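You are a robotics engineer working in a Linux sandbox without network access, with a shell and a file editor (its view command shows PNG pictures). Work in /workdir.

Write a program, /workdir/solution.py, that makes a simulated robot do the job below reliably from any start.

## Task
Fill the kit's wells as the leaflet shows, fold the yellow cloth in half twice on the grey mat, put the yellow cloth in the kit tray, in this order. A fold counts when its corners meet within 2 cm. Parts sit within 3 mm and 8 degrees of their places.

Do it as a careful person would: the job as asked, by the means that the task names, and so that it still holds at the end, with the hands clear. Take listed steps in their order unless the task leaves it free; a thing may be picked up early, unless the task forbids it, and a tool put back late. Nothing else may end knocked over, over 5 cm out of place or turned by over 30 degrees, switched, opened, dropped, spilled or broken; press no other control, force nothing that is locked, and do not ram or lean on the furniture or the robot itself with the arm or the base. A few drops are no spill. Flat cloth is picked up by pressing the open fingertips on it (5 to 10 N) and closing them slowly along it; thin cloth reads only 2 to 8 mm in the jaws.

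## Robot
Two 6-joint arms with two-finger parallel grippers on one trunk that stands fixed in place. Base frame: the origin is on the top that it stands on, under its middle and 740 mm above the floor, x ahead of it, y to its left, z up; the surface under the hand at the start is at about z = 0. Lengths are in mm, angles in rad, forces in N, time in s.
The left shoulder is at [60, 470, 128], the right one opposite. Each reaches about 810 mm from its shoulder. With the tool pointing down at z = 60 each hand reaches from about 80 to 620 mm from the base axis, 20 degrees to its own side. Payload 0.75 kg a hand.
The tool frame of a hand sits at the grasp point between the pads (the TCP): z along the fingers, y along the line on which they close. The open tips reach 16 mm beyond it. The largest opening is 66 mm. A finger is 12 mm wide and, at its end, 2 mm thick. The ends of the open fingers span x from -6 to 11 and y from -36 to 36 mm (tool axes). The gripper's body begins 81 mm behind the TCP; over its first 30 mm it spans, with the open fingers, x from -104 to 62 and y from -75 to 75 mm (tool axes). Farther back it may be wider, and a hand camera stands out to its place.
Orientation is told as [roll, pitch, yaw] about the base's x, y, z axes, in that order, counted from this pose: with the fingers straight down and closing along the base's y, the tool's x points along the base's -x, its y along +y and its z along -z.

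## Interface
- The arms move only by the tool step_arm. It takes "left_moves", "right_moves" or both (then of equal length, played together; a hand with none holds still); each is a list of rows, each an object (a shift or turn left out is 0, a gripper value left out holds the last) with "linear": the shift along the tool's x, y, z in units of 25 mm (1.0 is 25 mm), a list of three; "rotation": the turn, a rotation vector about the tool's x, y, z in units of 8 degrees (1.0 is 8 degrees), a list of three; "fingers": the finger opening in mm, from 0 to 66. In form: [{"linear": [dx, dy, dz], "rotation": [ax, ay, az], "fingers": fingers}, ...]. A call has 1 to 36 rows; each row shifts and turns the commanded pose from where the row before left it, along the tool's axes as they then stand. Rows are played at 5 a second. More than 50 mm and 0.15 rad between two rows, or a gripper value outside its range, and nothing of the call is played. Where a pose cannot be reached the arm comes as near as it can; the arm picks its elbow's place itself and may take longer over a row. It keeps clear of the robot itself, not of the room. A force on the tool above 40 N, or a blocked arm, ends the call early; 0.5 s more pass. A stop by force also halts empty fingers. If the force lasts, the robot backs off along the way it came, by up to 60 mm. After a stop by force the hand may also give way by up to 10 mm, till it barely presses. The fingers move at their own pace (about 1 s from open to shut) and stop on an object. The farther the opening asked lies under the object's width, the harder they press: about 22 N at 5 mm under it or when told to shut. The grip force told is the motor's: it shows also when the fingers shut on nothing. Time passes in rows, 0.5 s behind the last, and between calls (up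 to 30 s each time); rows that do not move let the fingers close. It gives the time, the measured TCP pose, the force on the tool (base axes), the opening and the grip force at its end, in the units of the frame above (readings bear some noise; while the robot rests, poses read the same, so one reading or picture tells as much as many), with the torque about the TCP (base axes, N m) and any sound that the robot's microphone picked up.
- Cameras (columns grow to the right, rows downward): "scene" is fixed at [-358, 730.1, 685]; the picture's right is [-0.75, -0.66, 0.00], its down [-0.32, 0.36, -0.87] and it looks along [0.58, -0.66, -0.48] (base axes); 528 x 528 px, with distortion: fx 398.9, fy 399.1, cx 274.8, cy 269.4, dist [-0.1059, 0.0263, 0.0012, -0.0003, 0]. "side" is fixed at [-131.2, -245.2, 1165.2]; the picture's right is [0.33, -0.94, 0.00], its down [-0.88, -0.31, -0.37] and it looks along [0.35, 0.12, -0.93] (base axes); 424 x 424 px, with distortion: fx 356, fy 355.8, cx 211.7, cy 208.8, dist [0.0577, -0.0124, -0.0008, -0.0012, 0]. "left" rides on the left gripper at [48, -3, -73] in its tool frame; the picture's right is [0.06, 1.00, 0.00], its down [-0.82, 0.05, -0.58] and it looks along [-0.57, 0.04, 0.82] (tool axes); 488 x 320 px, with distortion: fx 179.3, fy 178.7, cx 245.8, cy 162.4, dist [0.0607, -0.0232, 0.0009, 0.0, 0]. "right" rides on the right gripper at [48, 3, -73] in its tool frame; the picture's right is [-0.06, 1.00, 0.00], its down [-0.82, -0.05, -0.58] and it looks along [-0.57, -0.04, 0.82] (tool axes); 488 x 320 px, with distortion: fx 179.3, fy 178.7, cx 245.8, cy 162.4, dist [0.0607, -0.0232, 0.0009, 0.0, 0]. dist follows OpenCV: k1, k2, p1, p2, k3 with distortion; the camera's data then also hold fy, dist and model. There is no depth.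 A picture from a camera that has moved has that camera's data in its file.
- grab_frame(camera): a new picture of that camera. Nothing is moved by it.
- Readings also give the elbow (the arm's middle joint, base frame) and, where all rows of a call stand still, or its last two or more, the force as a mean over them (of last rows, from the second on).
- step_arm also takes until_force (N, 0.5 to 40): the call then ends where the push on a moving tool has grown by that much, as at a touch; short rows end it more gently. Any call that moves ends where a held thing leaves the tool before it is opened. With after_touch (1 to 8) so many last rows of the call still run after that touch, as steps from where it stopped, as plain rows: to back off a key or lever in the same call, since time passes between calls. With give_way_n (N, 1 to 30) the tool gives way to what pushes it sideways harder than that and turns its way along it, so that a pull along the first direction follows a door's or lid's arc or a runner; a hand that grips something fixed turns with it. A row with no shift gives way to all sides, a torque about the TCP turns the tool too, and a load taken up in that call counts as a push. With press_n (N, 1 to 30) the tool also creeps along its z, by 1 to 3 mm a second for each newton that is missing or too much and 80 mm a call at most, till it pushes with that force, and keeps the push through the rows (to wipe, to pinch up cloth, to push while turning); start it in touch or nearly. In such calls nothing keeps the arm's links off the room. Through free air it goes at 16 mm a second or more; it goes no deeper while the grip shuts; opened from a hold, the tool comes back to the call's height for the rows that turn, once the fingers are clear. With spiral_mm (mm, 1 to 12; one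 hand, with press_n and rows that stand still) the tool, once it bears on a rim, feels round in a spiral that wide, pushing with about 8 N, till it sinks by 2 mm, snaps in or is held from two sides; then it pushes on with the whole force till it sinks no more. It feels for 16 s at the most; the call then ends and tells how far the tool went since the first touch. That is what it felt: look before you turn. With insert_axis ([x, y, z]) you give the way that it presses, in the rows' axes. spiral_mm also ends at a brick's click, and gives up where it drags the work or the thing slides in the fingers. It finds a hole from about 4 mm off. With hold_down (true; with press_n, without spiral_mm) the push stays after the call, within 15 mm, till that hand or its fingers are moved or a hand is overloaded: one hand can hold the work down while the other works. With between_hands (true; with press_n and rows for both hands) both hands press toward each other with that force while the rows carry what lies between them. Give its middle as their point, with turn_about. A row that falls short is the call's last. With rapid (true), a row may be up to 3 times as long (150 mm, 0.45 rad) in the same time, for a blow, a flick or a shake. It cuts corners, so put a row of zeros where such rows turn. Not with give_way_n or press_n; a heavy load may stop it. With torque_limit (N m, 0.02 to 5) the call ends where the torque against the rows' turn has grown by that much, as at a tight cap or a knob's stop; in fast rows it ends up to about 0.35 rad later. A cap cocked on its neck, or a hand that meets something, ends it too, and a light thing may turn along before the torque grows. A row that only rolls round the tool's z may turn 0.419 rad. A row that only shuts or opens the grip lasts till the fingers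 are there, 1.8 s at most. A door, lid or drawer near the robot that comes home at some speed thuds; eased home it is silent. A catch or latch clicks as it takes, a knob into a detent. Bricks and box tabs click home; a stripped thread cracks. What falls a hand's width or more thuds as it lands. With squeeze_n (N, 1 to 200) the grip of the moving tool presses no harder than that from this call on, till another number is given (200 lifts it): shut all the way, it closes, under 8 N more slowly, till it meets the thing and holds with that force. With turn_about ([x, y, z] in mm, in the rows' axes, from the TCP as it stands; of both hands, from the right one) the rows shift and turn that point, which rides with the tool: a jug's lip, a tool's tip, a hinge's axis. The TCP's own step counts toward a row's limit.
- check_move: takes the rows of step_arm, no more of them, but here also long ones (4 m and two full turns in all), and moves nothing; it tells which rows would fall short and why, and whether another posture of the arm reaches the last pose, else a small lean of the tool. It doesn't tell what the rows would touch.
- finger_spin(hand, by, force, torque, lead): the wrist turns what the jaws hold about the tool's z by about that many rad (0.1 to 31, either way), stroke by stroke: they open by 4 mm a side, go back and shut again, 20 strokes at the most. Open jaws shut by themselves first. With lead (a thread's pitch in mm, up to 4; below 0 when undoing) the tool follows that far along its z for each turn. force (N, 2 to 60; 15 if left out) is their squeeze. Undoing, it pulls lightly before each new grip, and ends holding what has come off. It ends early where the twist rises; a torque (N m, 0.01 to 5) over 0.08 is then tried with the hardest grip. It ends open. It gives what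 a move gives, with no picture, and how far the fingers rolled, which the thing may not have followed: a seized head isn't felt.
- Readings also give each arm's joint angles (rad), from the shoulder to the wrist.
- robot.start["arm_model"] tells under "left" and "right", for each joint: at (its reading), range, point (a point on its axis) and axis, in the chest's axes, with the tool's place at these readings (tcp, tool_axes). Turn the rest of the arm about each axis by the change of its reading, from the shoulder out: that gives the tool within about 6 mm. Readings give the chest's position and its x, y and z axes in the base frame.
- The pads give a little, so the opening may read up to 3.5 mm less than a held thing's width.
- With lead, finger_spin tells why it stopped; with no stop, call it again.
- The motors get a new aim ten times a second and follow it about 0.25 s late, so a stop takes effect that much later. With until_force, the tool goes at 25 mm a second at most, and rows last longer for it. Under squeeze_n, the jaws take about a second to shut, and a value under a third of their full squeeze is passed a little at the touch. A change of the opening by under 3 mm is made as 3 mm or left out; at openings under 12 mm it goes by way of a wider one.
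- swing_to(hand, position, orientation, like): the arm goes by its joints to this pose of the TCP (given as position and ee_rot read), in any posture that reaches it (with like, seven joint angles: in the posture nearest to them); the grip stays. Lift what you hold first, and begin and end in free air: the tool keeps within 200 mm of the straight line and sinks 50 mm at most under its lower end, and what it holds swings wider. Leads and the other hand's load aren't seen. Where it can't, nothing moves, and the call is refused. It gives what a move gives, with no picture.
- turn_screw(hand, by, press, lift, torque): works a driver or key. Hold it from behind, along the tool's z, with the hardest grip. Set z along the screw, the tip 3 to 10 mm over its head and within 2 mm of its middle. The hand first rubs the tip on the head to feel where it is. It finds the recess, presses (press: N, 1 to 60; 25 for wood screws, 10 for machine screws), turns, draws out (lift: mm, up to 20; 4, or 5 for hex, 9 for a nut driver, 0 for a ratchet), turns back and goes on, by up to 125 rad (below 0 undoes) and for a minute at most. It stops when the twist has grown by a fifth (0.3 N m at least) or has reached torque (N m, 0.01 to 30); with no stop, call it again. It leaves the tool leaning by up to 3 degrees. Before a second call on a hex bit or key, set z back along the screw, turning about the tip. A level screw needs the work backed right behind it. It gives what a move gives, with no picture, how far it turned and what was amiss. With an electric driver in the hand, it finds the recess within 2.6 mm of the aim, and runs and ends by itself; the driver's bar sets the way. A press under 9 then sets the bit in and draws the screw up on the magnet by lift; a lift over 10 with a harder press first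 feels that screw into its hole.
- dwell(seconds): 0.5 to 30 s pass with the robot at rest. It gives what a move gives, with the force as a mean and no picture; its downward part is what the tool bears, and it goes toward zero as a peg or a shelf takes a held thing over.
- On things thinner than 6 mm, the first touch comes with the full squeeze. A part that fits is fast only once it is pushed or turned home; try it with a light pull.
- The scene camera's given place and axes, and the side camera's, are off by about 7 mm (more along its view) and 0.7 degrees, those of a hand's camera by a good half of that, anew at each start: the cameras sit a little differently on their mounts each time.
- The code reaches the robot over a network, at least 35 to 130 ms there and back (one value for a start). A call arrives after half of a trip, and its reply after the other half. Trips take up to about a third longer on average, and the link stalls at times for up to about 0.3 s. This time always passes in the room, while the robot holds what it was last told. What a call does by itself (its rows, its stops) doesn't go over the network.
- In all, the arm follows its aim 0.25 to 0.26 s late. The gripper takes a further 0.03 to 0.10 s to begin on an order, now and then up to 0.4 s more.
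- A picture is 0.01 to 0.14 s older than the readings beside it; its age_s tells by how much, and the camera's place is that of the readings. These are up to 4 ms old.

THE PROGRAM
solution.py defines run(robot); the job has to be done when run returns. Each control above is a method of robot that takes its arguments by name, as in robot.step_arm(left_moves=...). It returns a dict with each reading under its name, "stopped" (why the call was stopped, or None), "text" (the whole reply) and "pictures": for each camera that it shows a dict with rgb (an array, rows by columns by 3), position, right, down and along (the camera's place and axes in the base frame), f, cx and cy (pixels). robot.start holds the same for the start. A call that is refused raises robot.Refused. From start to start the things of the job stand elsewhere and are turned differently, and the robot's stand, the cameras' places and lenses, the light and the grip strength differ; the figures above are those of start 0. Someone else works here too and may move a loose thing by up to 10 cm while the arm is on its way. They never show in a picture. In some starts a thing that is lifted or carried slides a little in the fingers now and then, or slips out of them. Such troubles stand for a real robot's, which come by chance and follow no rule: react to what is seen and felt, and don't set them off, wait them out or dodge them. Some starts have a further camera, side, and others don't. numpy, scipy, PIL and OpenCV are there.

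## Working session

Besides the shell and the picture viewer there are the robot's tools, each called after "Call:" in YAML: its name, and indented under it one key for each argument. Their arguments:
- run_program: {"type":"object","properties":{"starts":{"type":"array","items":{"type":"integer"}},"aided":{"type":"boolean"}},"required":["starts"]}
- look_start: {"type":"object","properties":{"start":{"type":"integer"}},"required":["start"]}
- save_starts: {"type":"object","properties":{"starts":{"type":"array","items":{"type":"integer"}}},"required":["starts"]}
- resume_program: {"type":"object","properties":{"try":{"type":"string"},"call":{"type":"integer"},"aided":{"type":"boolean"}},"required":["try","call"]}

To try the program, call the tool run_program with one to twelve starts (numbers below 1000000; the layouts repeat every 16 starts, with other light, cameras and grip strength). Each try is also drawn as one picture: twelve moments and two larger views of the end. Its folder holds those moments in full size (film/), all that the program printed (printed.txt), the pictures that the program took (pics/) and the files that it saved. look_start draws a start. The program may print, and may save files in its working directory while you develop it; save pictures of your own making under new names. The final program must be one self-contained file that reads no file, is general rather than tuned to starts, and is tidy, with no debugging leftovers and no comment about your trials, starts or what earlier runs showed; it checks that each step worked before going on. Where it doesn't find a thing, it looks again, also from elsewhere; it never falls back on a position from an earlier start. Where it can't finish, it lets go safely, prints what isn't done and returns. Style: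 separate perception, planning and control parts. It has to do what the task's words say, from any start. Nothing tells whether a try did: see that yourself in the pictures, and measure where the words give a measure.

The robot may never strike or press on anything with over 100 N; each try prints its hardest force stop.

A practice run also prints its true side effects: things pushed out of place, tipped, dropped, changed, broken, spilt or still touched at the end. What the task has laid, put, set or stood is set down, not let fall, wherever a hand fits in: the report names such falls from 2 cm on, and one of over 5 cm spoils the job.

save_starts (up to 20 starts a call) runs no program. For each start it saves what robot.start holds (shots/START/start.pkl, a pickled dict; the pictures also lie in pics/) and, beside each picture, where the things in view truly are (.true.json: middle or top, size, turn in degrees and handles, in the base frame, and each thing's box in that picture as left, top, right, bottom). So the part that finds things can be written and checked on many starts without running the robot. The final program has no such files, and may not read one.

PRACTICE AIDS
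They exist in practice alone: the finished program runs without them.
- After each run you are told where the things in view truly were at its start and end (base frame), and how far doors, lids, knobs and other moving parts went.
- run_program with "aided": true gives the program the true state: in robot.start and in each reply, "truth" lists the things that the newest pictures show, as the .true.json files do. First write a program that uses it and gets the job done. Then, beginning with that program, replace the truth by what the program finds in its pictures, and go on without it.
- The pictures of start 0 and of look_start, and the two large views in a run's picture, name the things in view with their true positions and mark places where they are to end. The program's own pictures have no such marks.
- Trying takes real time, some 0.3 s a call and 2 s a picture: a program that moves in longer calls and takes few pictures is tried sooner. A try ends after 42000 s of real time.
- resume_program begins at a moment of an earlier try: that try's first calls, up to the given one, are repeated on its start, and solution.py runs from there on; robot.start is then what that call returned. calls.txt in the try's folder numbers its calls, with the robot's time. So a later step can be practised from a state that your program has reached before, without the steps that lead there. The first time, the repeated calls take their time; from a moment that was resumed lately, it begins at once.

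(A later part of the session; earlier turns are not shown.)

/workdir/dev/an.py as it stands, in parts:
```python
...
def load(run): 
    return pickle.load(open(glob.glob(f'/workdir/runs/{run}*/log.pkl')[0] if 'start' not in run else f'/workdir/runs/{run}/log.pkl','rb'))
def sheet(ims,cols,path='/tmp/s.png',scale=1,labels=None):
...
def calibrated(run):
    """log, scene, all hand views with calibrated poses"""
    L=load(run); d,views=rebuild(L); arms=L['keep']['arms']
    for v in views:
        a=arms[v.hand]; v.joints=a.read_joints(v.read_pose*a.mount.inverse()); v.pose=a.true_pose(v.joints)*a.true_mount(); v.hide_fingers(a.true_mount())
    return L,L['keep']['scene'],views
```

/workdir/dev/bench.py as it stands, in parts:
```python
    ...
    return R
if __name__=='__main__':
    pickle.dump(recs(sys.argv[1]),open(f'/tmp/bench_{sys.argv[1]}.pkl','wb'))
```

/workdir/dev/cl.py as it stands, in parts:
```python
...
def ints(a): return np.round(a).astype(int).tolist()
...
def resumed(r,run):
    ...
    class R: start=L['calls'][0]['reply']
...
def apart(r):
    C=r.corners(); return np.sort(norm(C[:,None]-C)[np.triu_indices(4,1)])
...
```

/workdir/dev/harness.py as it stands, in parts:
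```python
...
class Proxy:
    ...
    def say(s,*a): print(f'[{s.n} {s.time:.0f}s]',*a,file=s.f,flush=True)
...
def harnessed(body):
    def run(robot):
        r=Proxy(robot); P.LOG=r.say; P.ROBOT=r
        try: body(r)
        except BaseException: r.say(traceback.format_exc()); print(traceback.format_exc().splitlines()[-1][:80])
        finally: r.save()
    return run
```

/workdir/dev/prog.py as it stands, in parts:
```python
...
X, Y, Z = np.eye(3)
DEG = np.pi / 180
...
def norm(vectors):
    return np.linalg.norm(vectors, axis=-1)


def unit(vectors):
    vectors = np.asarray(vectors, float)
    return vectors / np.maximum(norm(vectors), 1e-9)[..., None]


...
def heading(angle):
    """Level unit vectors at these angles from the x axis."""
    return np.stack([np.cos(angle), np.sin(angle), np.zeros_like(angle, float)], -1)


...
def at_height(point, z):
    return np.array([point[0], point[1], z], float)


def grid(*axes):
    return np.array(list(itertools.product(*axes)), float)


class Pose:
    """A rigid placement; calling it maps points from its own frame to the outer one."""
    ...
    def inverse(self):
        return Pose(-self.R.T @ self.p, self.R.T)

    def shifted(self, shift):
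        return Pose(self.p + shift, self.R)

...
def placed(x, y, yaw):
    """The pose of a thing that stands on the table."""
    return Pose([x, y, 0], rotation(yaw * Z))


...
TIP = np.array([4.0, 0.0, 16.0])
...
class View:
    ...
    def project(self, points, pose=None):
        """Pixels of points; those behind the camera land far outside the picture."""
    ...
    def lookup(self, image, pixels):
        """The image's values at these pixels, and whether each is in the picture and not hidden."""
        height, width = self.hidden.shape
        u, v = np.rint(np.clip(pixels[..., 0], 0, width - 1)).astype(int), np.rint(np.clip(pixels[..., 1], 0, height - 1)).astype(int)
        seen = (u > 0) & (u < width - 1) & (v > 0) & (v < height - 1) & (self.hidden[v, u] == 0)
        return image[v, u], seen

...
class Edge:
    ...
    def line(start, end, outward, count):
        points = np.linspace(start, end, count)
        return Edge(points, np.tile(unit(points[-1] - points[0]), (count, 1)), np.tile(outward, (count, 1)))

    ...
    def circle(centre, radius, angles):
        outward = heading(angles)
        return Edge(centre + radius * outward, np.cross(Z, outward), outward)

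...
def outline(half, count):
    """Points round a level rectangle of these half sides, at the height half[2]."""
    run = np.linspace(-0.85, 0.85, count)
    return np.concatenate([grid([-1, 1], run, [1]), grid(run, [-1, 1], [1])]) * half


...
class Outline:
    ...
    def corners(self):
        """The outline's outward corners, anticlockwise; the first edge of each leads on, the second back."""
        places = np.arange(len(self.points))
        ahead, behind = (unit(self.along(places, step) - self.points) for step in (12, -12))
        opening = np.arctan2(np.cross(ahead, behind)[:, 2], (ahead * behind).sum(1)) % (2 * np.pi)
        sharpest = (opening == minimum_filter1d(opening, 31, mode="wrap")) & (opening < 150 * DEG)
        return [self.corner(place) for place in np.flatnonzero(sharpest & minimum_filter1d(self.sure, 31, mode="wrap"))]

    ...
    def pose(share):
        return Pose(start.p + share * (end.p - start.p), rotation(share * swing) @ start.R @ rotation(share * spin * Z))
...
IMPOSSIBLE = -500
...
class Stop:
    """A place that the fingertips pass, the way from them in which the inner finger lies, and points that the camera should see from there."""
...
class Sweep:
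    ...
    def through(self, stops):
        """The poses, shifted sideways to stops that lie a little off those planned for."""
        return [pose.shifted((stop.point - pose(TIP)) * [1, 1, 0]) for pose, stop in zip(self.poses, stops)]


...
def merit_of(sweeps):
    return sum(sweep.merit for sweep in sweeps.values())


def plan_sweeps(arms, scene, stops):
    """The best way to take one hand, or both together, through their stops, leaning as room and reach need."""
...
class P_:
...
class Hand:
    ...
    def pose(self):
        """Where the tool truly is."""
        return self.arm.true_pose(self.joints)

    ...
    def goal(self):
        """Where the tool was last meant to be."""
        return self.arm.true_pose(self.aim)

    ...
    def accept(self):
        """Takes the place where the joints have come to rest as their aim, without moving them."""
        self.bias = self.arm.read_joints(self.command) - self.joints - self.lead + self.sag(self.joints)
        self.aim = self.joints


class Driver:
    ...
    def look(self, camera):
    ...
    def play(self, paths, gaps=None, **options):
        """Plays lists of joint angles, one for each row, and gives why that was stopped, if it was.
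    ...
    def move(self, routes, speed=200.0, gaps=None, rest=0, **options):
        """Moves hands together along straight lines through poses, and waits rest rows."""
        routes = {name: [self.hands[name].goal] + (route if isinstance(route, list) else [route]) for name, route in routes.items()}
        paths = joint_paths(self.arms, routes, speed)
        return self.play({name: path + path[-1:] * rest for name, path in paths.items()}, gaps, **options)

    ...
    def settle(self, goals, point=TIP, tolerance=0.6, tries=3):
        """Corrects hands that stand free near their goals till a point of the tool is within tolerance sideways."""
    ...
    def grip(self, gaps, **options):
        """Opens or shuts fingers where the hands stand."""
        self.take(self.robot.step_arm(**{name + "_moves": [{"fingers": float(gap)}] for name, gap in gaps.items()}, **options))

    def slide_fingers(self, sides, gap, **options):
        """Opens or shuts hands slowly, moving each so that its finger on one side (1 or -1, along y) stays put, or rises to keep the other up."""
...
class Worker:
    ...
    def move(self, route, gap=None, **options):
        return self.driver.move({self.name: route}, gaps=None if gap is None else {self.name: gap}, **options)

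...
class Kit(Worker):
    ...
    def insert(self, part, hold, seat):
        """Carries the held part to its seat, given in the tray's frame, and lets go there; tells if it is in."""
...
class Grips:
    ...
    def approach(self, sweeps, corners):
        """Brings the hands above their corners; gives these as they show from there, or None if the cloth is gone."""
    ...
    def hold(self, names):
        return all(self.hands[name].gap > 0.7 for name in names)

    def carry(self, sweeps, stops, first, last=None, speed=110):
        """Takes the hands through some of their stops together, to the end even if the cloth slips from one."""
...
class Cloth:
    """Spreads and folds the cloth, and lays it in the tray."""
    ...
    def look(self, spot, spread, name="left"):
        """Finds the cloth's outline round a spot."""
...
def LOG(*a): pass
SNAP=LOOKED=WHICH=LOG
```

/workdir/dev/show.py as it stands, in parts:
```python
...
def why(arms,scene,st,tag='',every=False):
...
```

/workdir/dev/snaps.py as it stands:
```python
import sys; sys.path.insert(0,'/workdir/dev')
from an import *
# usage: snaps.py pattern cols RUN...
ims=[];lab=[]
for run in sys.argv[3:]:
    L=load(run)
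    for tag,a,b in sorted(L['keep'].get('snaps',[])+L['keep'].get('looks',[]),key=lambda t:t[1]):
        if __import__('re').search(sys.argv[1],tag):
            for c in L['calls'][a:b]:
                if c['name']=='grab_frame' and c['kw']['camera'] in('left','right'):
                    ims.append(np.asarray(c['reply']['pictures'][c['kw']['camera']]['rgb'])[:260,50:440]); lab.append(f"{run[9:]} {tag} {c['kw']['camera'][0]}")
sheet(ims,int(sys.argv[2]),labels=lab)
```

```bash
cd /workdir; grep -h -E "ridge|across" runs/012_start*/log.txt | cut -d' ' -f3- | sort | cut -c1-150; which python3; python3 -c "import mujoco" 2>&1; which gcc g++ cc clang; python3 -c "import numba" 2>&1
```

```text
across 50 0 35 d 3 span 171 cz 1 touch [ 0.1 -0.2 -2.4] f 18.9 gaps 1.9 1.9 rel [26.7 -0.6 13.8] after [13.3 10.5 -3.3]
across 50 0 35 d 3 span 199 cz 6 touch [-2.4  1.5 -1.7] f 15.5 gaps 2.0 2.0 rel [19.6 -4.3  9.6] after [ 5.9 -6.3 -3. ]
across 50 0 35 d 3 span 207 cz 23 touch [ 0.8  0.3 -3.1] f 17.4 gaps 2.6 2.5 rel [53.3 19.4  3.8] after [ -8.4 -11.1   2.1]
across 50 0 35 d 6 span 108 cz 5 touch [-0.7  0.4 -1.7] f 23.1 gaps 2.5 2.2 rel [35.6  0.3 11.7] after [-2.5 -3.4 -3.1]
across 50 0 35 d 6 span 126 cz 1 touch [-1.7  3.9 -2.3] f 19.8 gaps 16.4 19.2 rel [47.2  2.9 69.1] after [ 12.6   4.6 -13. ]
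across 50 0 35 d 6 span 128 cz 1 touch [-0.6  0.6 -2.6] f -1.5 gaps 40.9 40.6 rel [40.7  0.1 48.9] after [16.7  3.1 -2.8]
across 50 0 35 d 6 span 129 cz 8 touch [-0.2 -0.1 -2.1] f 33.7 gaps 28.1 29.7 rel [48.4 -4.5 60.6] after [ 14.2  -3.1 -11.9]
across 50 0 35 d 6 span 135 cz 1 touch [-1.4  0.4 -1.7] f 25.9 gaps 2.0 1.8 rel [28.2 -9.  -0.8] after [  7.1 -35.8  -2.9]
across 50 0 35 d 6 span 99 cz 1 touch [-2.8  2.2 -2.1] f 17.5 gaps 22.2 22.4 rel [ 47.5 -12.1  68.2] after [ 87.6 -12.2 -12.1]
diagridge 50 10 0 d 3 span 105 cz 13 touch [-1.8 -0.  -2.7] f 11.6 gaps 2.7 2.7 rel [-4.  13.6  4.7] after [-6.6  5.5 -9.3]
diagridge 50 10 0 d 3 span 120 cz 1 touch [-0.9 -0.1 -2.1] f 12.1 gaps 3.0 3.0 rel [ 3.6 10.7 16.4] after [-4.8 -2.7 -3.4]
diagridge 50 10 0 d 3 span 134 cz 1 touch [ 0.4 -0.9 -1.2] f 13.1 gaps 2.4 2.4 rel [-8.6 -2.8  9.8] after [ 1.8  2.4 -2.1]
diagridge 50 10 0 d 3 span 84 cz 1 touch [-0.8 -1.1 -1.8] f 15.6 gaps 38.4 38.4 rel [18.1 46.5 65.6] after [ 13.6 -17.2  -9.7]
diagridge 50 10 0 d 6 span 108 cz 1 touch [-1.2 -3.2 -2.1] f 26.3 gaps 3.2 3.0 rel [ 3.5 19.1 20.2] after [-12.7  -4.9  -3.4]
diagridge 50 10 0 d 6 span 119 cz 1 touch [-1.2 -0.5 -1.7] f 30.8 gaps 2.9 2.6 rel [-6.7  6.  14. ] after [ 0.2  3.7 -2.6]
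diagridge 50 10 0 d 6 span 124 cz 11 touch [ 3.5  2.3 -1. ] f 33.6 gaps 2.3 2.3 rel [  3.3 -13.8   1.9] after [ 2.1  8.5 -3.2]
diagridge 50 10 0 d 6 span 137 cz 1 touch [-1.2  1.1 -1.7] f 18.6 gaps 2.9 2.9 rel [ 8.3 -0.2  7.9] after [21.9 -5.6 -1.3]
diagridge 50 10 0 d 6 span 98 cz 1 touch [-0.8 -1.  -2.5] f 20.8 gaps 3.8 3.0 rel [-0.2  6.2 10.8] after [ 0.4 -3.2 -3.3]
edgeridge 50 8 18 d 3 span 105 cz 1 touch [ 0.2  1.9 -2.7] f 18.2 gaps 12.4 15.1 rel [ 20.2 -44.4  65.7] after [20.7  2.7 -9.1]
edgeridge 50 8 18 d 3 span 140 cz 1 touch [-0.1 -0.4 -1.1] f 15.8 gaps 3.5 3.1 rel [11.4 20.5 10.1] after [-1.4  8.1 -2.2]
edgeridge 50 8 18 d 3 span 93 cz 1 touch [ 0.5 -0.5 -2.2] f 17.3 gaps 3.5 2.9 rel [11.7 14.2 13.6] after [ 1.2  9.6 -2.8]
edgeridge 50 8 18 d 6 span 101 cz 1 touch [-0.8  0.7 -2.1] f 27.5 gaps 2.4 2.4 rel [ 19.5 -10.   15.4] after [-6.  -1.9 -3.5]
edgeridge 50 8 18 d 6 span 114 cz 1 touch [-1.   0.9 -3.5] f 19.0 gaps 40.1 43.1 rel [22.5 27.1 69.9] after [ 28.2  -7.1 -17.5]
edgeridge 50 8 18 d 6 span 129 cz 8 touch [ 0.2  1.7 -3.1] f 13.4 gaps 2.7 2.6 rel [ 11.  -19.2 -11.9] after [ -3.  -10.8   5.8]
edgeridge 50 8 18 d 6 span 142 cz 1 touch [-2.5 -1.  -1.5] f 29.1 gaps 3.6 2.3 rel [ 8.  15.4 25.6] after [-4.8  9.6 -0. ]
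edgeridge 50 8 18 d 6 span 168 cz 5 touch [-1.  -0.  -1.4] f 24.6 gaps 6.5 6.5 rel [ 2.  -5.7 32.1] after [ 22.1  -3.5 -13.4]
edgeridge 50 8 18 d 6 span 99 cz 1 touch [-0.   2.7 -1.9] f 20.0 gaps 22.1 22.6 rel [ 18.7 -43.6  68.6] after [ 91.4  -6.5 -13.1]
/bin/python3
Traceback (most recent call last):
  File "<string>", line 1, in <module>
    import numba
ModuleNotFoundError: No module named 'numba'which: no gcc in (/usr/local/sbin:/usr/local/bin:/usr/sbin:/usr/bin:/sbin:/bin)
which: no g++ in (/usr/local/sbin:/usr/local/bin:/usr/sbin:/usr/bin:/sbin:/bin)
which: no cc in (/usr/local/sbin:/usr/local/bin:/usr/sbin:/usr/bin:/sbin:/bin)
which: no clang in (/usr/local/sbin:/usr/local/bin:/usr/sbin:/usr/bin:/sbin:/bin)
```

```bash
cd /workdir; cat > /tmp/a.py <<'E'
import sys; sys.path.insert(0,'/workdir/dev')
from an import *
ims=[];lab=[]
rows=[]
for run in sorted(glob.glob('/workdir/runs/012_start*')):
    L=pickle.load(open(run+'/log.pkl','rb'))
    for b in L['keep']['res']:
        if b['name'] in('diagridge','edgeridge','across') and b['g1']<7 and b['cz']<3:
            G=[np.asarray(c['reply']['pictures']['left']['rgb']) for c in L['calls'][:b['call']+1] if c['name']=='grab_frame' and c['kw']['camera']=='left'][-4:]
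            rows.append((b['name'],b,G))
rows.sort(key=lambda r:r[0])
for n,b,G in rows[:14]:
    for k,g in enumerate(G): ims.append(g[20:175,160:335]); lab.append(f"{n} {b['g1']} f{b['f'][2]:.0f}" if k==0 else '')
sheet(ims,8,labels=lab,scale=1.12); print(len(rows))
E
python3 /tmp/a.py
```

```text
12
```

View /tmp/s.png

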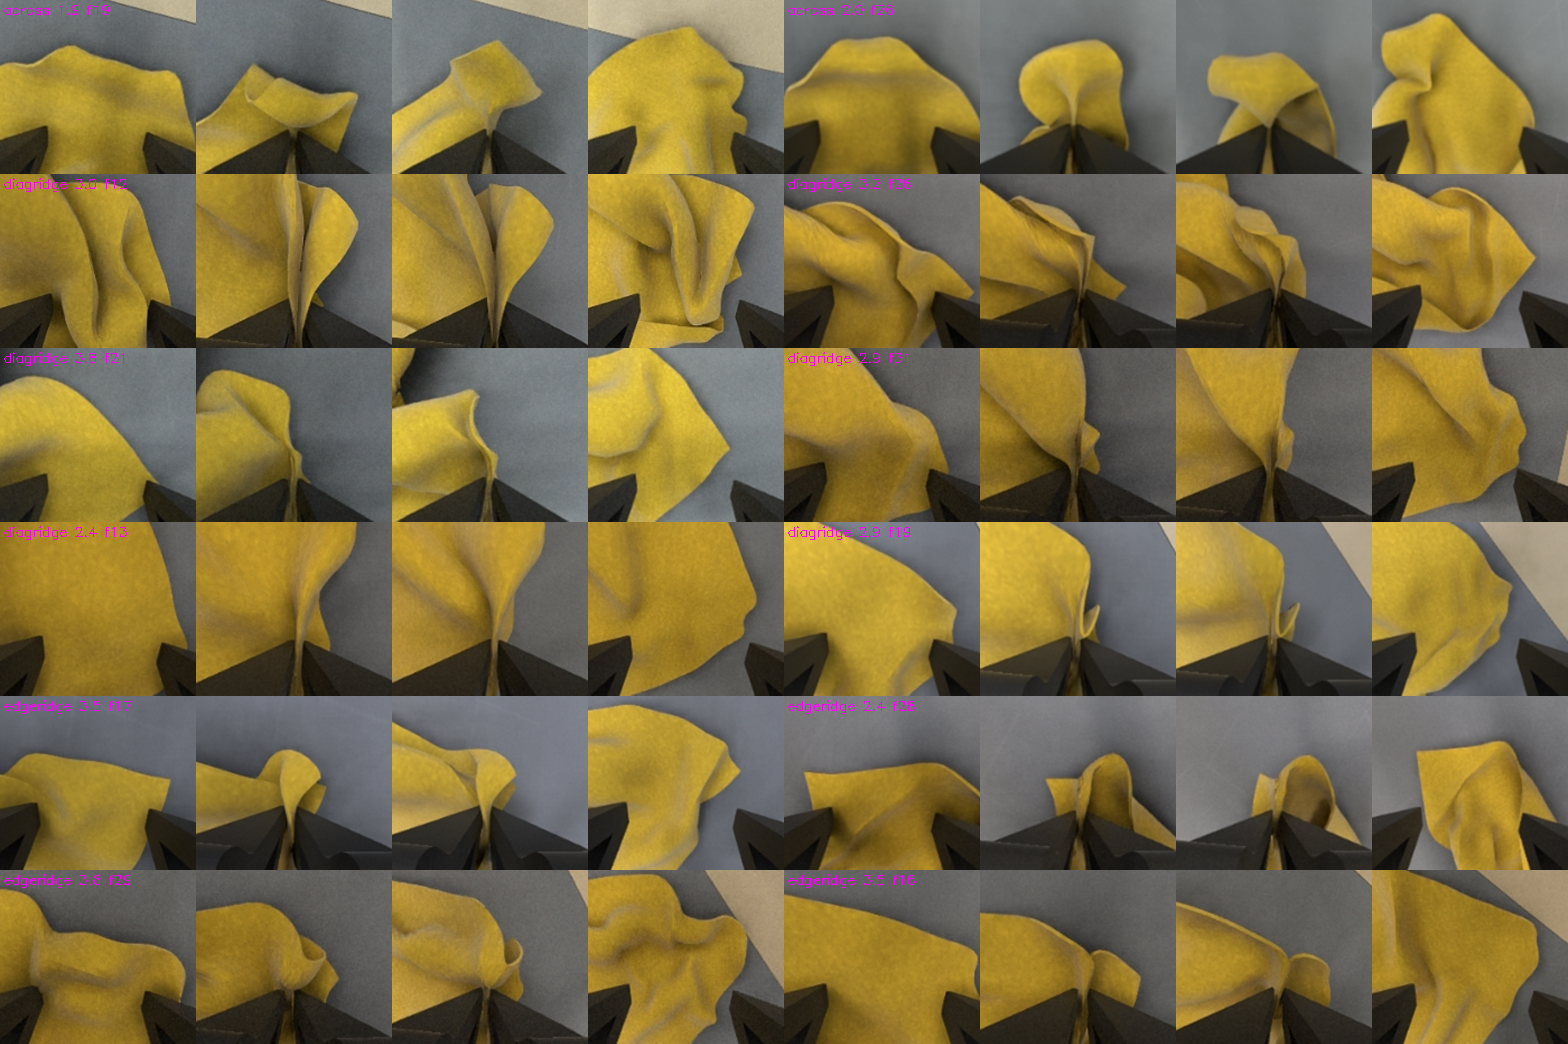

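```bash
cd /workdir; grep -h -E "\] edge [0-9]" runs/012_start*/log.txt | cut -d' ' -f3- | sort | sed 's/span [0-9]* //; s/touch \[[^]]*\] //' | cut -c1-120 | awk '$8<=3'
```

```text
edge 28 -6 15 d 3 cz 1 f 17.8 gaps 0.0 0.0 rel [10.1  3.  43.8] after None
edge 28 -6 15 d 6 cz 1 f 19.4 gaps 15.6 15.9 rel [21.6  7.2 71.2] after [ 97.5  -5.6 -12.9]
edge 28 -6 15 d 6 cz 1 f 27.8 gaps 2.5 2.2 rel [17.   0.9 -4. ] after [-6.6 -1.   0.4]
edge 28 -6 15 d 6 cz 1 f 21.2 gaps 2.4 2.3 rel [ 6.1 -1.5  9.1] after [ 2.9  9.6 -3.3]
edge 28 -6 15 d 6 cz 1 f 17.8 gaps 2.8 2.5 rel [ 6.2  5.  15.2] after [23.6 -0.  -2.4]
edge 28 -6 15 d 6 cz 1 f 25.7 gaps 1.9 1.6 rel [31.2 -3.  13.6] after [-0.9 -5.6  1.5]
edge 40 -18 15 d 3 cz 1 f 8.1 gaps 0.0 0.0 rel [16.2  0.4 66.3] after None
edge 40 -18 15 d 3 cz 1 f 24.7 gaps 9.8 1.8 rel [26.9 -5.5  3.7] after [15.7 25.8 -3.6]
edge 40 -18 15 d 3 cz 1 f 9.4 gaps 8.6 2.2 rel [ 3.9 -2.5  4.9] after [-0.6 -8.1 -3.9]
edge 40 -18 15 d 6 cz 1 f 15.8 gaps 5.7 1.8 rel [ 8.7 -3.2 -1.9] after [ 1.8 -3.6 -3.6]
edge 40 -18 15 d 6 cz 1 f 34.7 gaps 35.6 35.6 rel [ 12.4 -15.1  68.4] after [ -4.9 -23.3 -10.8]
edge 40 -18 15 d 6 cz 1 f 17.1 gaps 8.8 2.1 rel [6.3 0.9 6.2] after [-0.  -3.3 -4.3]
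edge 40 -6 15 d 3 cz 2 f 16.0 gaps 10.5 10.0 rel [ 17.2   5.6 -14.8] after [-6.  -7.9 -0.4]
edge 40 -6 15 d 3 cz 1 f 10.0 gaps 4.6 2.8 rel [19.5  0.2  1.1] after [-1.7 -7.9 -2.7]
edge 40 -6 15 d 3 cz 2 f 13.7 gaps 2.2 2.2 rel [17.7  1.2  0.2] after [-2.   1.7 -4.9]
edge 40 -6 15 d 6 cz 1 f 27.7 gaps 2.4 2.2 rel [16.  -1.7  1.8] after [ 3.9  9.  -2.5]
edge 40 -6 15 d 6 cz 1 f 12.2 gaps 4.8 4.8 rel [14.9 -4.   2.1] after [ -2.6  -6.5 -15. ]
edge 40 -6 15 d 6 cz 1 f 23.2 gaps 2.4 2.4 rel [14.6 -6.6  5.9] after [-4.1 -3.9 -3.1]
edge 40 -6 15 d 6 cz 1 f 36.1 gaps 9.0 2.6 rel [12.4 -0.1  3.7] after [ 3.6 -7.3 -2.7]
edge 40 -6 25 d 3 cz 1 f 12.6 gaps 2.4 2.4 rel [11.5 26.1  9.4] after [-14.3  17.7   8.4]
edge 40 -6 25 d 3 cz 1 f 13.9 gaps 2.9 2.9 rel [29.  -0.7 -2.6] after [-4.1 11.7 -2.4]
edge 40 -6 25 d 6 cz 1 f 15.5 gaps 3.5 1.6 rel [41.7 -4.1 56.7] after [ 8.  -8.5 -4.4]
edge 40 -6 25 d 6 cz 1 f 25.3 gaps 14.4 17.3 rel [24.6  2.  68.5] after [ 34.7 -12.7 -13. ]
edge 40 -6 25 d 6 cz 1 f 27.6 gaps 5.2 2.3 rel [22.2 18.9  0.1] after [-3.2  1.1 -2.2]
edge 40 -6 25 d 6 cz 1 f 23.6 gaps 36.8 36.8 rel [ 27.7 -11.6  68.5] after [ 26.4   2.4 -12.3]
edge 40 -6 25 d 6 cz 1 f 19.6 gaps 4.5 4.8 rel [20.   4.6 65.7] after [  0.7   0.8 -10.8]
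edge 56 -6 15 d 3 cz 1 f 11.5 gaps 2.9 2.9 rel [20.3 -3.9  9.5] after [-8.2 -4.7 -3.8]
edge 56 -6 15 d 6 cz 1 f 13.1 gaps 11.8 2.7 rel [0.7 0.  2.5] after [11.4  0.5 -3.5]
edge 56 -6 15 d 6 cz 1 f 23.1 gaps 2.9 2.6 rel [ 19.7 -17.8  12.8] after [-21.1 -10.4  -2.5]
edge 56 -6 15 d 6 cz 1 f 22.7 gaps 3.8 3.1 rel [14.4  1.2  8.5] after [-2.8  1.9 -1.7]
edge 56 -6 15 d 6 cz 1 f 0.4 gaps 0.0 0.0 rel [16.  25.  62.3] after None
edge 56 -6 15 d 6 cz 1 f 24.6 gaps 4.0 2.9 rel [21.3  5.8 11.1] after [-7.7 -4.5 -2.8]
```

```bash
cd /workdir
cat > dev/ridge.py <<'E'
from cl import *
def line_frame(mid,way,right_to_left):
    way=unit(way*[1,1,0]); al=np.cross(Z,way); return Pose(at_height(mid,0),np.c_[way,al*np.sign(al@right_to_left),Z])
def ridge_stops(line,spots,hang,laid,lean=0,clear=20,drag=25):
    stops={}
    for name,y in spots.items():
        i=laid.R[:,0]*np.linalg.det(laid.R)*np.linalg.det(line.R); s=np.linalg.det(laid.R)*np.linalg.det(line.R); y1=y-np.sign(y)*1
        stops[name]=[Stop(line([0,y,0]),line.R[:,0]),Stop(line([0,y1,hang+clear]),line.R[:,0])]
        stops[name]+=[Stop(laid([x,y1,z]),i,s*l*lean) for x,z,l in((-hang-drag-15,hang+clear,0),(-hang-drag+5,hang-12,0),(-45-drag,42,.6),(0,P_.height,1))]
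    return stops
def take(g,sweeps,stops,keep=0,press=7):
    d=g.driver
    above={n:s.through(stops[n])[0].shifted(25*Z) for n,s in sweeps.items()}
    d.move(above,speed=120); d.settle(above,tolerance=1.5,tries=2)
    for n in sweeps: d.hands[n].accept()
    d.move({n:p.shifted(-16*Z) for n,p in above.items()},speed=50)
    for n,s in sweeps.items():
        h=d.hands[n]; push={"press_n":press,"insert_axis":(-Z@h.pose.R).tolist()}
        d.play({n:[h.aim]*4},**push); h.accept(); z=h.pose(TIP)[2]; d.slide_fingers({n:keep*s.side},0,**push); P.LOG('pinched',n,round(z,1),h.pose(TIP)-stops[n][0].point,h.force,h.gap)
    return g.hold(sweeps)
def let_go(g,names,way,gap=14,draw=30):
    d=g.driver; d.grip(dict.fromkeys(names,gap)); d.move({n:[d.hands[n].goal.shifted(draw*way+3*Z),d.hands[n].goal.shifted(draw*way+70*Z)] for n in names},speed=60)
def do(c,stops,tag,way,keep=0):
    g=c.grips; sweeps=plan_sweeps(c.arms,c.scene,stops); P.LOG(tag,{n:round(s.merit) for n,s in sweeps.items()},{n:ints(s.poses[0].R[:,2]*100) for n,s in sweeps.items()})
    if merit_of(sweeps)<IMPOSSIBLE: return False
    g.approach(sweeps,{}); ok=take(g,sweeps,stops,keep); P.SNAP(tag+' pinch',placed(0,0,0),tuple(sweeps))
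    g.carry(sweeps,stops,1,2,speed=100); P.SNAP(tag+' hang',placed(0,0,0),tuple(sweeps))
    g.carry(sweeps,stops,2,speed=100); P.SNAP(tag+' land',placed(0,0,0),tuple(sweeps))
    let_go(g,sweeps,way); return ok
def box(c,way):
    """centre, unit axis nearest to way, half extents (along, across)"""
    (x,y),(w,h),a=cv2.minAreaRect(c.outline.points[:,:2].astype(np.float32)); ways=heading(a*DEG+np.arange(4)*np.pi/2); k=(ways@way).argmax(); u=ways[k]; v=np.cross(Z,u)
    pts=c.outline.points-[x,y,0]; U,V=pts@u,pts@v; hu,hv=U.max(),V.max()
    return np.array([x,y,0.]),u,hu,hv
E
cat > solution.py <<'E'
import sys; sys.path.insert(0,'/workdir/dev')
from ridge import *
def body(r):
    d,scene,views=resumed(r,'013_start20'); c=Cloth(d,scene,views); P_.gap=44; P_.height=7
    c.look(c.square.p,150)
    C=r.off(r.corners()); mid,u,hu,hv=box(c,X); r.say('box',mid,u,hu,hv,C.mean(0))
    r.stage='fold1'; line=line_frame(mid,u,Y); laid=line_frame(np.array([290,80,0.]),X,Y)
    do(c,ridge_stops(line,{'right':-hv+20,'left':hv-20},128,laid),'fold1',X)
    c.look(laid(-55*X),90); r.say('RESULT1',ints(apart(r)))
    r.stage='fold2'; mid,u,hu,hv=box(c,Y); r.say('box',mid,u,hu,hv); line=line_frame(mid,u,X); laid=line_frame(np.array([230,85,0.]),Y,X); P_.height=9
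    do(c,ridge_stops(line,{'right':-hv+18,'left':hv-18},128,laid),'fold2',Y)
    c.look(laid(-55*X),60); r.say('RESULT2',ints(apart(r)))
    r.stage='stow'; mid,u,hu,hv=box(c,Y); r.say('box',mid,u,hu,hv); line=line_frame(mid+(hu-16)*u,u,X); laid=line_frame(scene.tray([-34,40,0]),scene.tray.R[:,1],X).shifted(4*Z); P_.height=12
    do(c,ridge_stops(line,{'right':0},115,laid,clear=60,drag=10),'stow',Y,keep=-1)
    c.look(scene.tray([-40,0,0]),50,'right'); r.say('RESULT3',ints(apart(r)),ints(scene.tray.inverse()(r.off(r.corners()))))
run=harnessed(body)
E
cat > /tmp/a.py <<'E'
import sys; sys.path.insert(0,'/workdir/dev')
from ridge import *
from show import *
L=load('013_start20'); arms,scene=L['keep']['arms'],L['keep']['scene']; P_.gap=44; P_.height=7
print(scene.leaflet.p,scene.tray.p,scene.tray.yaw, L['keep']['off'](np.array(L['calls'][230]['truth']['yellow cloth']['own_corners'])))
why(arms,scene,ridge_stops(line_frame(np.array([235,165,0.]),X,Y),{'right':-130,'left':130},128,line_frame(np.array([290,80,0.]),X,Y)),'f1',True)
why(arms,scene,ridge_stops(line_frame(np.array([235,80,0.]),Y,X),{'right':-57,'left':57},128,line_frame(np.array([230,85,0.]),Y,X)),'f2',True)
P_.height=12
why(arms,scene,ridge_stops(line_frame(np.array([235,90,0.]),Y,X),{'right':0},115,line_frame(scene.tray([-34,40,0]),scene.tray.R[:,1],X).shifted(4*Z),clear=60,drag=10),'stow',True)
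E
python3 /tmp/a.py
```

```text
[ 503.  -134.7    0. ] [ 127.  -221.5    0. ] 0.0034107966844905864 [[375.7 328.9   7. ]
 [ 84.8 308.3  11. ]
 [112.4  13.3   1. ]
 [394.3  56.9   1. ]]
f1 {'right': -6, 'left': -11}
    right 0 [235  35   0] lean [0 0] cam [   0 -100] ease 0.47 room 16 beside 16 
    right 1 [235  36 148] lean [  0 -24] cam [  0 -97] ease 0.74 room 16 beside 16 
    right 2 [122 -49 148] lean [0 0] cam [   0 -100] ease 0.76 room 16 beside 16 
    right 3 [142 -49 116] lean [0 0] cam [   0 -100] ease 0.85 room 16 beside 16 
    right 4 [220 -49  42] lean [0 0] cam [   0 -100] ease 0.80 room 16 beside 16 
    right 5 [290 -49   7] lean [0 0] cam [   0 -100] ease 0.66 room 16 beside 16 
    left 0 [235 295   0] lean [0 0] cam [   0 -100] ease 0.57 room 16 beside 16 
    left 1 [235 294 148] lean [-25  23] cam [  0 -97] ease 0.68 room 16 beside 16 
    left 2 [122 209 148] lean [ 0 43] cam [  0 -89] ease 0.40 room 16 beside 16 
    left 3 [142 209 116] lean [ 0 24] cam [  0 -97] ease 0.37 room 16 beside 16 
    left 4 [220 209  42] lean [0 0] cam [   0 -100] ease 0.50 room 16 beside 16 
    left 5 [290 209   7] lean [0 0] cam [   0 -100] ease 0.67 room 16 beside 16 
f2 {'right': -4, 'left': -41}
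    right 0 [178  80   0] lean [0 0] cam [100   0] ease 0.36 room 16 beside 16 
    right 1 [179  80 148] lean [  0 -25] cam [100   0] ease 0.63 room 16 beside 16 
    right 2 [174 -83 148] lean [0 0] cam [100   0] ease 0.79 room 16 beside 16 
    right 3 [174 -63 116] lean [0 0] cam [100   0] ease 0.87 room 16 beside 16 
    right 4 [174  15  42] lean [0 0] cam [100   0] ease 0.66 room 16 beside 16 
    right 5 [174  85   7] lean [0 0] cam [100   0] ease 0.35 room 16 beside 16 
    left 0 [292  80   0] lean [50 26] cam [-72 -38] ease 0.61 room 16 beside 16 
    left 1 [291  80 148] lean [42 25] cam [-89   0] ease 0.66 room 16 beside 16 
    left 2 [286 -83 148] lean [37 49] cam [-89   0] ease 0.47 room 16 beside 16 
    left 3 [286 -63 116] lean [37 49] cam [-89   0] ease 0.58 room 16 beside 16 
    left 4 [286  15  42] lean [17 70] cam [-97   0] ease 0.51 room 16 beside 16 
    left 5 [286  85   7] lean [37 49] cam [-89   0] ease 0.76 room 16 beside 16 
stow {'right': -11}
    right 0 [235  90   0] lean [-20   0] cam [97  0] ease 0.30 room 16 beside 16 
    right 1 [235  90 175] lean [-23 -25] cam [97  0] ease 0.46 room 16 beside 16 
    right 2 [  93 -321  179] lean [0 0] cam [99  0] ease 0.62 room 16 beside 16 
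    right 3 [  93 -301  107] lean [ 0 25] cam [99  0] ease 0.75 room 16 beside 16 
    right 4 [  93 -236   46] lean [0 0] cam [99  0] ease 0.69 room 16 beside 16 
    right 5 [  92 -181   16] lean [0 0] cam [99  0] ease 0.67 room 16 beside 16 
```

```bash
cd /workdir; cat >> dev/ridge.py <<'E'
P.PINCH_STANCES = grid([0, -7, 7, -14, 14, -21, 21, -28, 28, -36, 36], [0], [0]) * DEG
P.FREE_STANCES = np.array([s for s in grid([0, -7, 7, -14, 14, -24, 24, -36, 36, -45, 45], [0, -15, 15, -30, 30, -45, 45], [0]) if norm(s) < 62]) * DEG
E
python3 /tmp/a.py | tail -20
```

```text
f2 {'right': -8, 'left': -48}
    right 0 [178  80   0] lean [-12   0] cam [99  0] ease 0.39 room 16 beside 13 
    right 1 [179  80 148] lean [-11 -25] cam [99  0] ease 0.67 room 16 beside 16 
    right 2 [174 -83 148] lean [0 0] cam [100   0] ease 0.79 room 16 beside 16 
    right 3 [174 -63 116] lean [0 0] cam [100   0] ease 0.87 room 16 beside 16 
    right 4 [174  15  42] lean [0 0] cam [100   0] ease 0.66 room 16 beside 16 
    right 5 [174  85   7] lean [0 0] cam [100   0] ease 0.35 room 16 beside 16 
    left 0 [292  80   0] lean [24  0] cam [-97   0] ease 0.64 room 4 beside 13 [428  47  71]
    left 1 [291  80 148] lean [39 25] cam [-91   0] ease 0.69 room 16 beside 16 
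    left 2 [286 -83 148] lean [35 50] cam [-91   0] ease 0.49 room 16 beside 16 
    left 3 [286 -63 116] lean [35 50] cam [-91   0] ease 0.59 room 16 beside 16 
    left 4 [286  15  42] lean [17 70] cam [-97   0] ease 0.51 room 16 beside 16 
    left 5 [286  85   7] lean [35 50] cam [-91   0] ease 0.76 room 16 beside 16 
stow {'right': -11}
    right 0 [235  90   0] lean [-12   0] cam [99  0] ease 0.27 room 16 beside 16 
    right 1 [235  90 175] lean [-11 -25] cam [99  0] ease 0.37 room 16 beside 16 
    right 2 [  93 -321  179] lean [0 0] cam [99  0] ease 0.62 room 16 beside 16 
    right 3 [  93 -301  107] lean [ 0 25] cam [99  0] ease 0.75 room 16 beside 16 
    right 4 [  93 -236   46] lean [0 0] cam [99  0] ease 0.69 room 16 beside 16 
    right 5 [  92 -181   16] lean [0 0] cam [99  0] ease 0.67 room 16 beside 16 
```

```bash
cd /workdir; sed -i 's/\[290,80,0.\]/[265,80,0.]/; s/\[230,85,0.\]/[205,85,0.]/' solution.py
```

```text
(no output)
```

Call:
resume_program:
  try: "013_start20"
  call: 230
  aided: true

```text
start 20: the program ran to its end; ended at 517 s after 97 calls; force stops 0; side effects: none; picture: runs/020_start20/film.png
truly, at the start (base frame, mm): swab tube middle [264.0, -8.0, 42.0], turned 162.0 degrees; air blower middle [323.0, -110.0, 49.0], turned -92.0 degrees; dust brush middle [325.0, -4.0, 35.0], turned -9.0 degrees; spray bottle middle [334.0, -186.0, 51.0], turned 121.0 degrees; putty jar middle [325.0, -302.0, 23.0], turned 23.0 degrees; yellow cloth middle [151.0, 102.0, 20.0], its own corners [[68.0, 150.0, 6.0], [132.0, 86.0, 1.0], [170.0, -30.0, 27.0], [228.0, 200.0, 1.0]], 31% lying open; grey mat top [272.0, -70.0, 0.0], turned -90.0 degrees; kit tray top [93.0, -220.0, 4.0], turned -90.0 degrees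; leaflet middle [500.0, -136.0, 133.0], turned -92.0 degrees; kit tray middle [125.0, -220.0, 15.0], turned -90.0 degrees
truly, at the end (base frame, mm): swab tube middle [226.0, -277.0, 46.0], turned 148.0 degrees; air blower middle [227.0, -228.0, 53.0], turned -92.0 degrees; dust brush middle [226.0, -320.0, 39.0], turned -39.0 degrees; spray bottle middle [225.0, -123.0, 55.0], turned 136.0 degrees; putty jar middle [226.0, -175.0, 27.0], turned 53.0 degrees; yellow cloth middle [87.0, -228.0, 14.0], its own corners [[37.0, -303.0, 20.0], [42.0, -271.0, 5.0], [-4.0, -252.0, 5.0], [43.0, -297.0, 30.0]], 25% lying open; grey mat top [272.0, -70.0, 0.0], turned -90.0 degrees; kit tray top [93.0, -220.0, 4.0], turned -90.0 degrees; kit tray middle [125.0, -220.0, 15.0], turned -90.0 degrees; scrap tray middle [237.0, 685.0, 12.0], turned -90.0 degrees; parts board middle [107.0, 700.0, 7.0], turned -90.0 degrees; leaflet middle [500.0, -136.0, 133.0], turned -92.0 degrees
```

```bash
cd /workdir; cut -c1-230 runs/020_start20/log.txt; python3 dev/snaps.py "pinch|hang|land" 4 020_start20
```

```text
[12 360s] LOOK heap 4 [[376, 329, 7], [85, 308, 11], [112, 13, 1], [394, 57, 1]] [273, 285, 292, 296, 399, 411] 0.98 13.0 | seen 94 [291, 291, 280, 276] 10
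[12 360s] box [242.  174.4   0. ] [1.  0.1 0. ] 148.38235772663415 148.29130608772837 [241.8 176.9   5. ]
[12 360s] fold1 {'right': -9, 'left': -13} {'right': [0, 0, -100], 'left': [-2, 24, -97]}
[21 384s] STOP stopped in row 8 (right hand): the held thing left the tool; the commanded pose is now the measured one
[22 390s] pinched right 1.5 [-0.5  8.   1.3] [-0.3  1.3 10.2] 2.4
[24 395s] STOP stopped in row 9 (left hand): the held thing left the tool; the commanded pose is now the measured one
[25 396s] pinched left 3.5 [ 2.8 -3.2  3.4] [-4.   2.9 10.7] 2.2
[27 396s] fold1 pinch [[356, 339, 3], [102, 313, 9], [125, 17, 1], [381, 50, 1]] [[233, 299, 3], [254, 55, 1]] [2.2, 2.4]
[30 399s] fold1 hang [[252, 312, 16], [214, 303, 15], [264, 28, 27], [270, 44, 36]] [[232, 300, 149], [254, 48, 155]] [2.2, 2.4]
[33 404s] fold1 land [[141, 228, 1], [137, 226, 12], [139, -70, 6], [152, -59, 10]] [[268, 203, 11], [267, -43, 17]] [2.4, 2.4]
[44 421s] LOOK fold1 4 [[140, 227, 1], [135, 226, 11], [139, -70, 5], [151, -60, 10]] [11, 16, 286, 287, 296, 297] 0.49 25.0 | seen 46 [142, 293, 142, 287] 15
[44 421s] RESULT1 [11, 16, 286, 287, 296, 297]
[44 421s] box [204.1  79.1   0. ] [-0.  1.  0.] 149.46523636571948 75.40230185281685
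[44 421s] fold2 {'right': -16, 'left': -32} {'right': [-12, 0, -99], 'left': [-36, 0, -93]}
[53 446s] pinched right 3.2 [-1.9  7.   2.1] [ 1.2  0.3 10. ] 5.1
[55 453s] pinched left 3.6 [ 0.1 -0.5  3.5] [ 3.3 -1.5 10.7] 3.0
[57 453s] fold2 pinch [[140, 216, 1], [136, 216, 12], [121, -46, 4], [135, -40, 9]] [[262, 79, 3], [145, 85, 2]] [3.0, 5.1]
[60 456s] fold2 hang [[141, 90, 7], [134, 109, 14], [134, 66, 5], [148, 68, 12]] [[261, 79, 145], [146, 79, 139]] [3.0, 5.1]
[63 461s] fold2 land [[138, -40, 3], [125, -22, 1], [133, -51, 10], [154, -40, 15]] [[262, 84, 6], [147, 84, 7]] [3.0, 5.1]
[74 478s] LOOK fold2 4 [[134, -25, 1], [122, -10, 1], [126, -29, 11], [149, -21, 15]] [13, 19, 21, 22, 25, 32] 0.25 29.0 | seen 24 [141, 145, 146, 140] 6
[74 478s] RESULT2 [13, 19, 21, 22, 25, 32]
[74 478s] box [198.4  39.3   0. ] [0. 1. 0.] 76.86070542392017 74.7765302036354
[74 478s] stow {'right': -11} {'right': [12, 0, -99]}
[82 496s] pinched right 4.1 [ -1.8 -13.9   3.4] [ 2.4 11.7  8.3] 4.6
[83 496s] stow pinch [[120, -14, 1], [110, 3, 1], [101, 1, 1], [133, -15, 14]] [[296, 403, 213], [198, 86, 3]] [65.9, 4.6]
[85 499s] stow hang [[140, 109, 42], [142, 129, 53], [102, 93, 87], [143, 88, 50]] [[296, 403, 213], [201, 98, 167]] [65.9, 4.1]
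[87 506s] stow land [[37, -307, 16], [43, -273, 5], [-2, -267, 5], [43, -303, 27]] [[296, 403, 213], [91, -183, 19]] [65.9, 3.8]
[97 517s] LOOK stow 4 [[39, -304, 20], [44, -272, 5], [-2, -253, 5], [45, -298, 30]] [13, 36, 36, 50, 67, 70] 0.25 44.0 | seen 24 [155, 112, 142, 107] 34
[97 517s] RESULT3 [13, 36, 36, 50, 67, 70] [[-88, -82, 20], [-83, -50, 5], [-129, -31, 5], [-82, -76, 30]]
[97 517s] real 760
```

```bash
cd /workdir
cat > dev/orth.py <<'E'
import sys; sys.path.insert(0,'/workdir/dev')
from an import *
def top(views,mid,half,cell,z=4):
    ax=np.arange(half,-half,-cell); G=grid(mid[0]+ax,mid[1]+ax,[z]); acc=np.zeros((len(G),3)); W=np.zeros(len(G))
    for v in views:
        px=v.project(G); c,seen=v.lookup(v.rgb,px); d=G-v.pose.p
        w=seen*(abs(d[:,2])/norm(d)**2*400)**30; acc+=c*w[:,None]; W+=w
    return (acc/np.maximum(W,1e-60)[:,None]).reshape(len(ax),len(ax),3).astype(np.uint8).copy()
def tops(run,pat,half=175,cell=1.0):
    L,sc,vs=calibrated(run); off=L['keep']['off']
    for tag,a,b in L['keep'].get('looks',[]):
        if __import__('re').search(pat,tag):
            t=L['calls'][b-1]['truth']['yellow cloth']; C=off(np.array(t['own_corners'])); mid=off(np.array(t['centre']))
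            im=top([v for v in vs if a<=v.index<b],mid,half,cell)
            for k,c in enumerate(C):
                p=((mid+half-c)[[1,0]]/cell).astype(int); cv2.circle(im,tuple(p),3,(255,0,0),1); cv2.putText(im,f'{k}:{c[2]:.0f}',tuple(p+[5,5]),0,0.36,(200,0,0),1)
            yield im,f"{run[9:]} {tag} {b} {t['lies_open']} t{t['top_z']:.0f}"
if __name__=='__main__':
    r=[x for run in sys.argv[5:] for x in tops(run,sys.argv[1],float(sys.argv[3]),float(sys.argv[4]))]
    sheet([x[0] for x in r],int(sys.argv[2]),labels=[x[1] for x in r])
E
python3 dev/snaps.py "pinch|hang|land" 4 020_start20; cp /tmp/s.png /tmp/s1.png; python3 dev/orth.py . 4 175 0.9 020_start20; python3 -c "
import cv2,numpy as np
a,b=cv2.imread('/tmp/s1.png'),cv2.imread('/tmp/s.png'); w=max(a.shape[1],b.shape[1]); P=lambda i: np.pad(i,((0,0),(0,w-i.shape[1]),(0,0))); cv2.imwrite('/tmp/s.png',np.vstack([P(a),P(b)]))"
```

```text
(no output)
```

View /tmp/s.png

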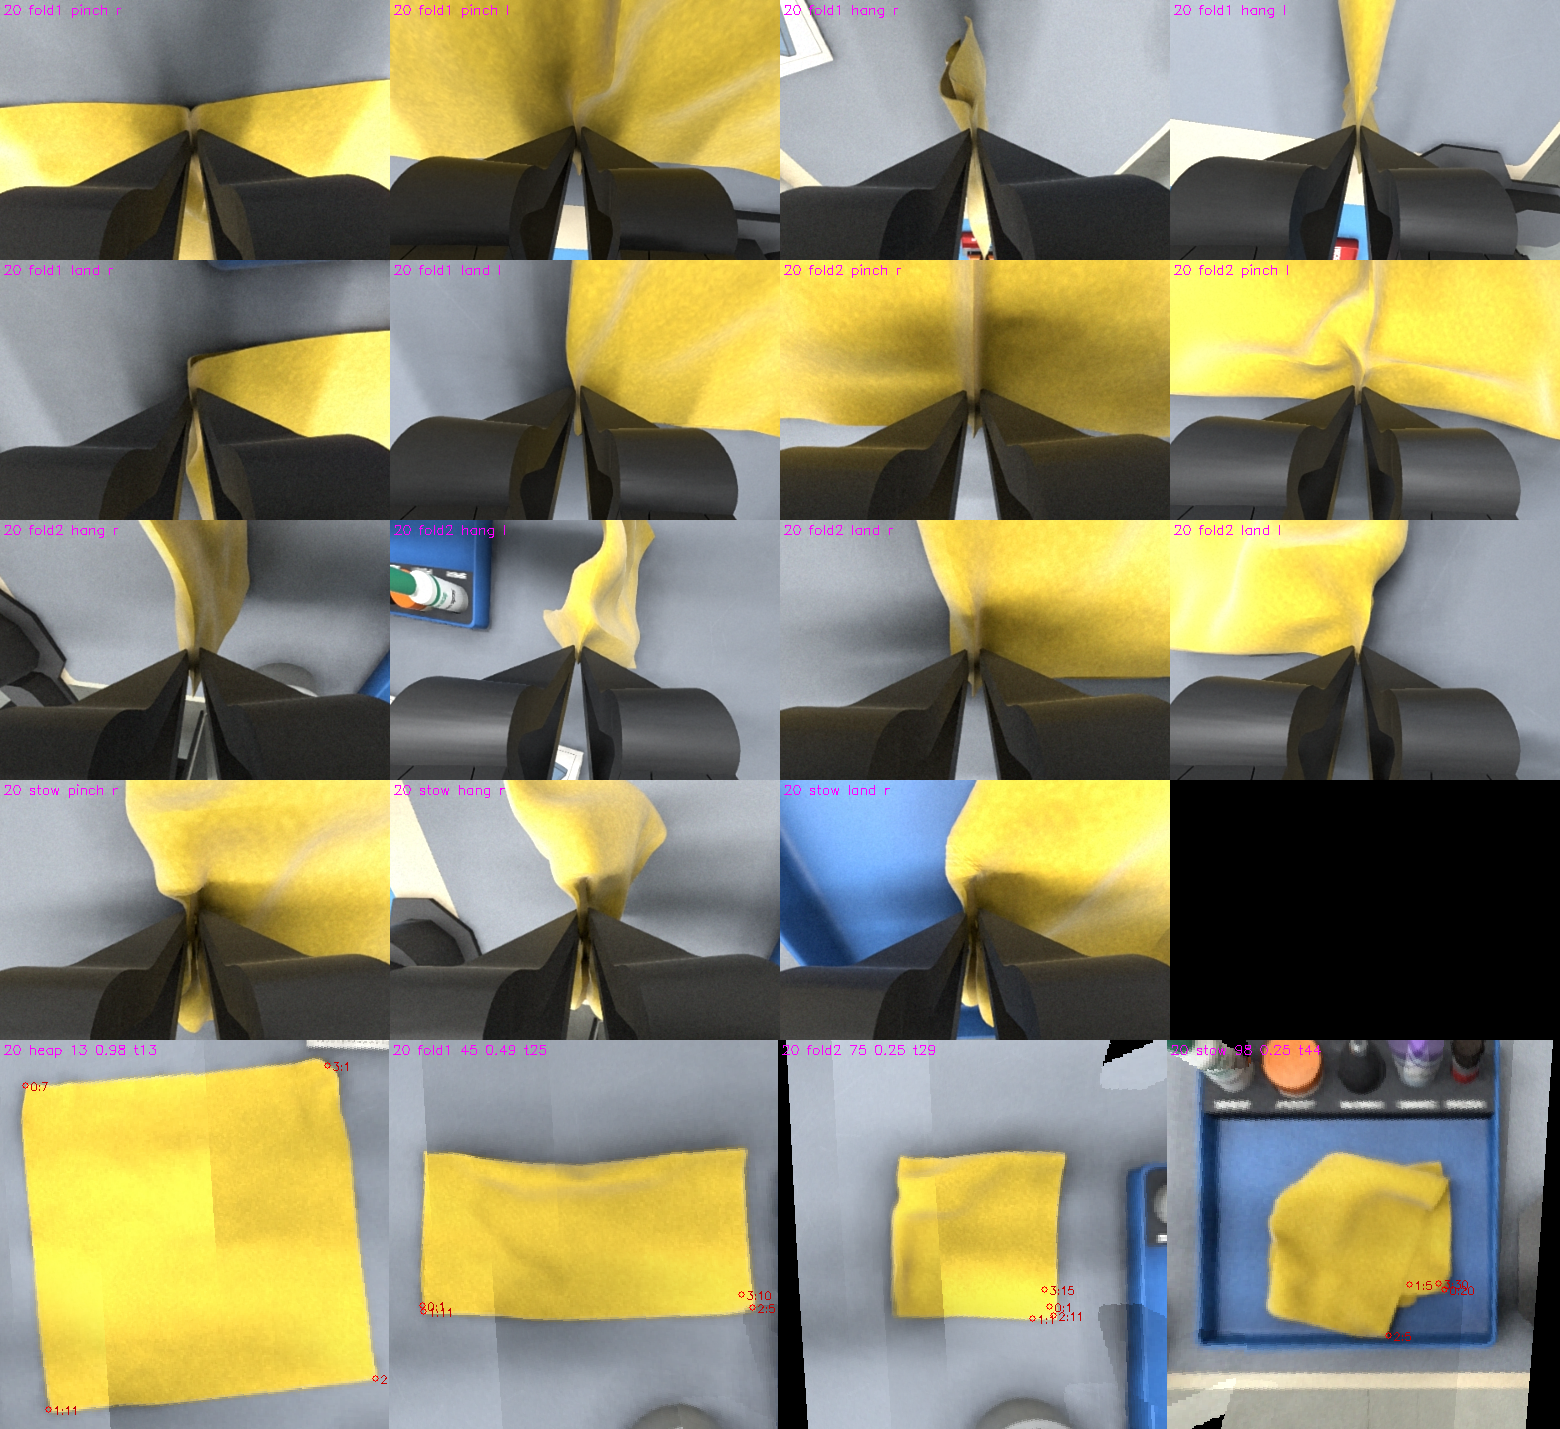

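```bash
cd /workdir; cat > /tmp/a.py <<'E'
import sys; sys.path.insert(0,'/workdir/dev')
from orth import *
ims=[];lab=[]
for s in range(32,44):
    run=f'018_start{s}'; T=list(tops(run,'.',230,1.8)); ims.append(T[0][0]); lab.append(T[0][1])
    nxt=[t for t in T if float(t[1].split()[-2])>.45][:1] or T[-1:]
    ims.append(nxt[0][0]); lab.append(nxt[0][1])
sheet(ims,6,labels=lab)
E
python3 /tmp/a.py
```

```text
(no output)
```

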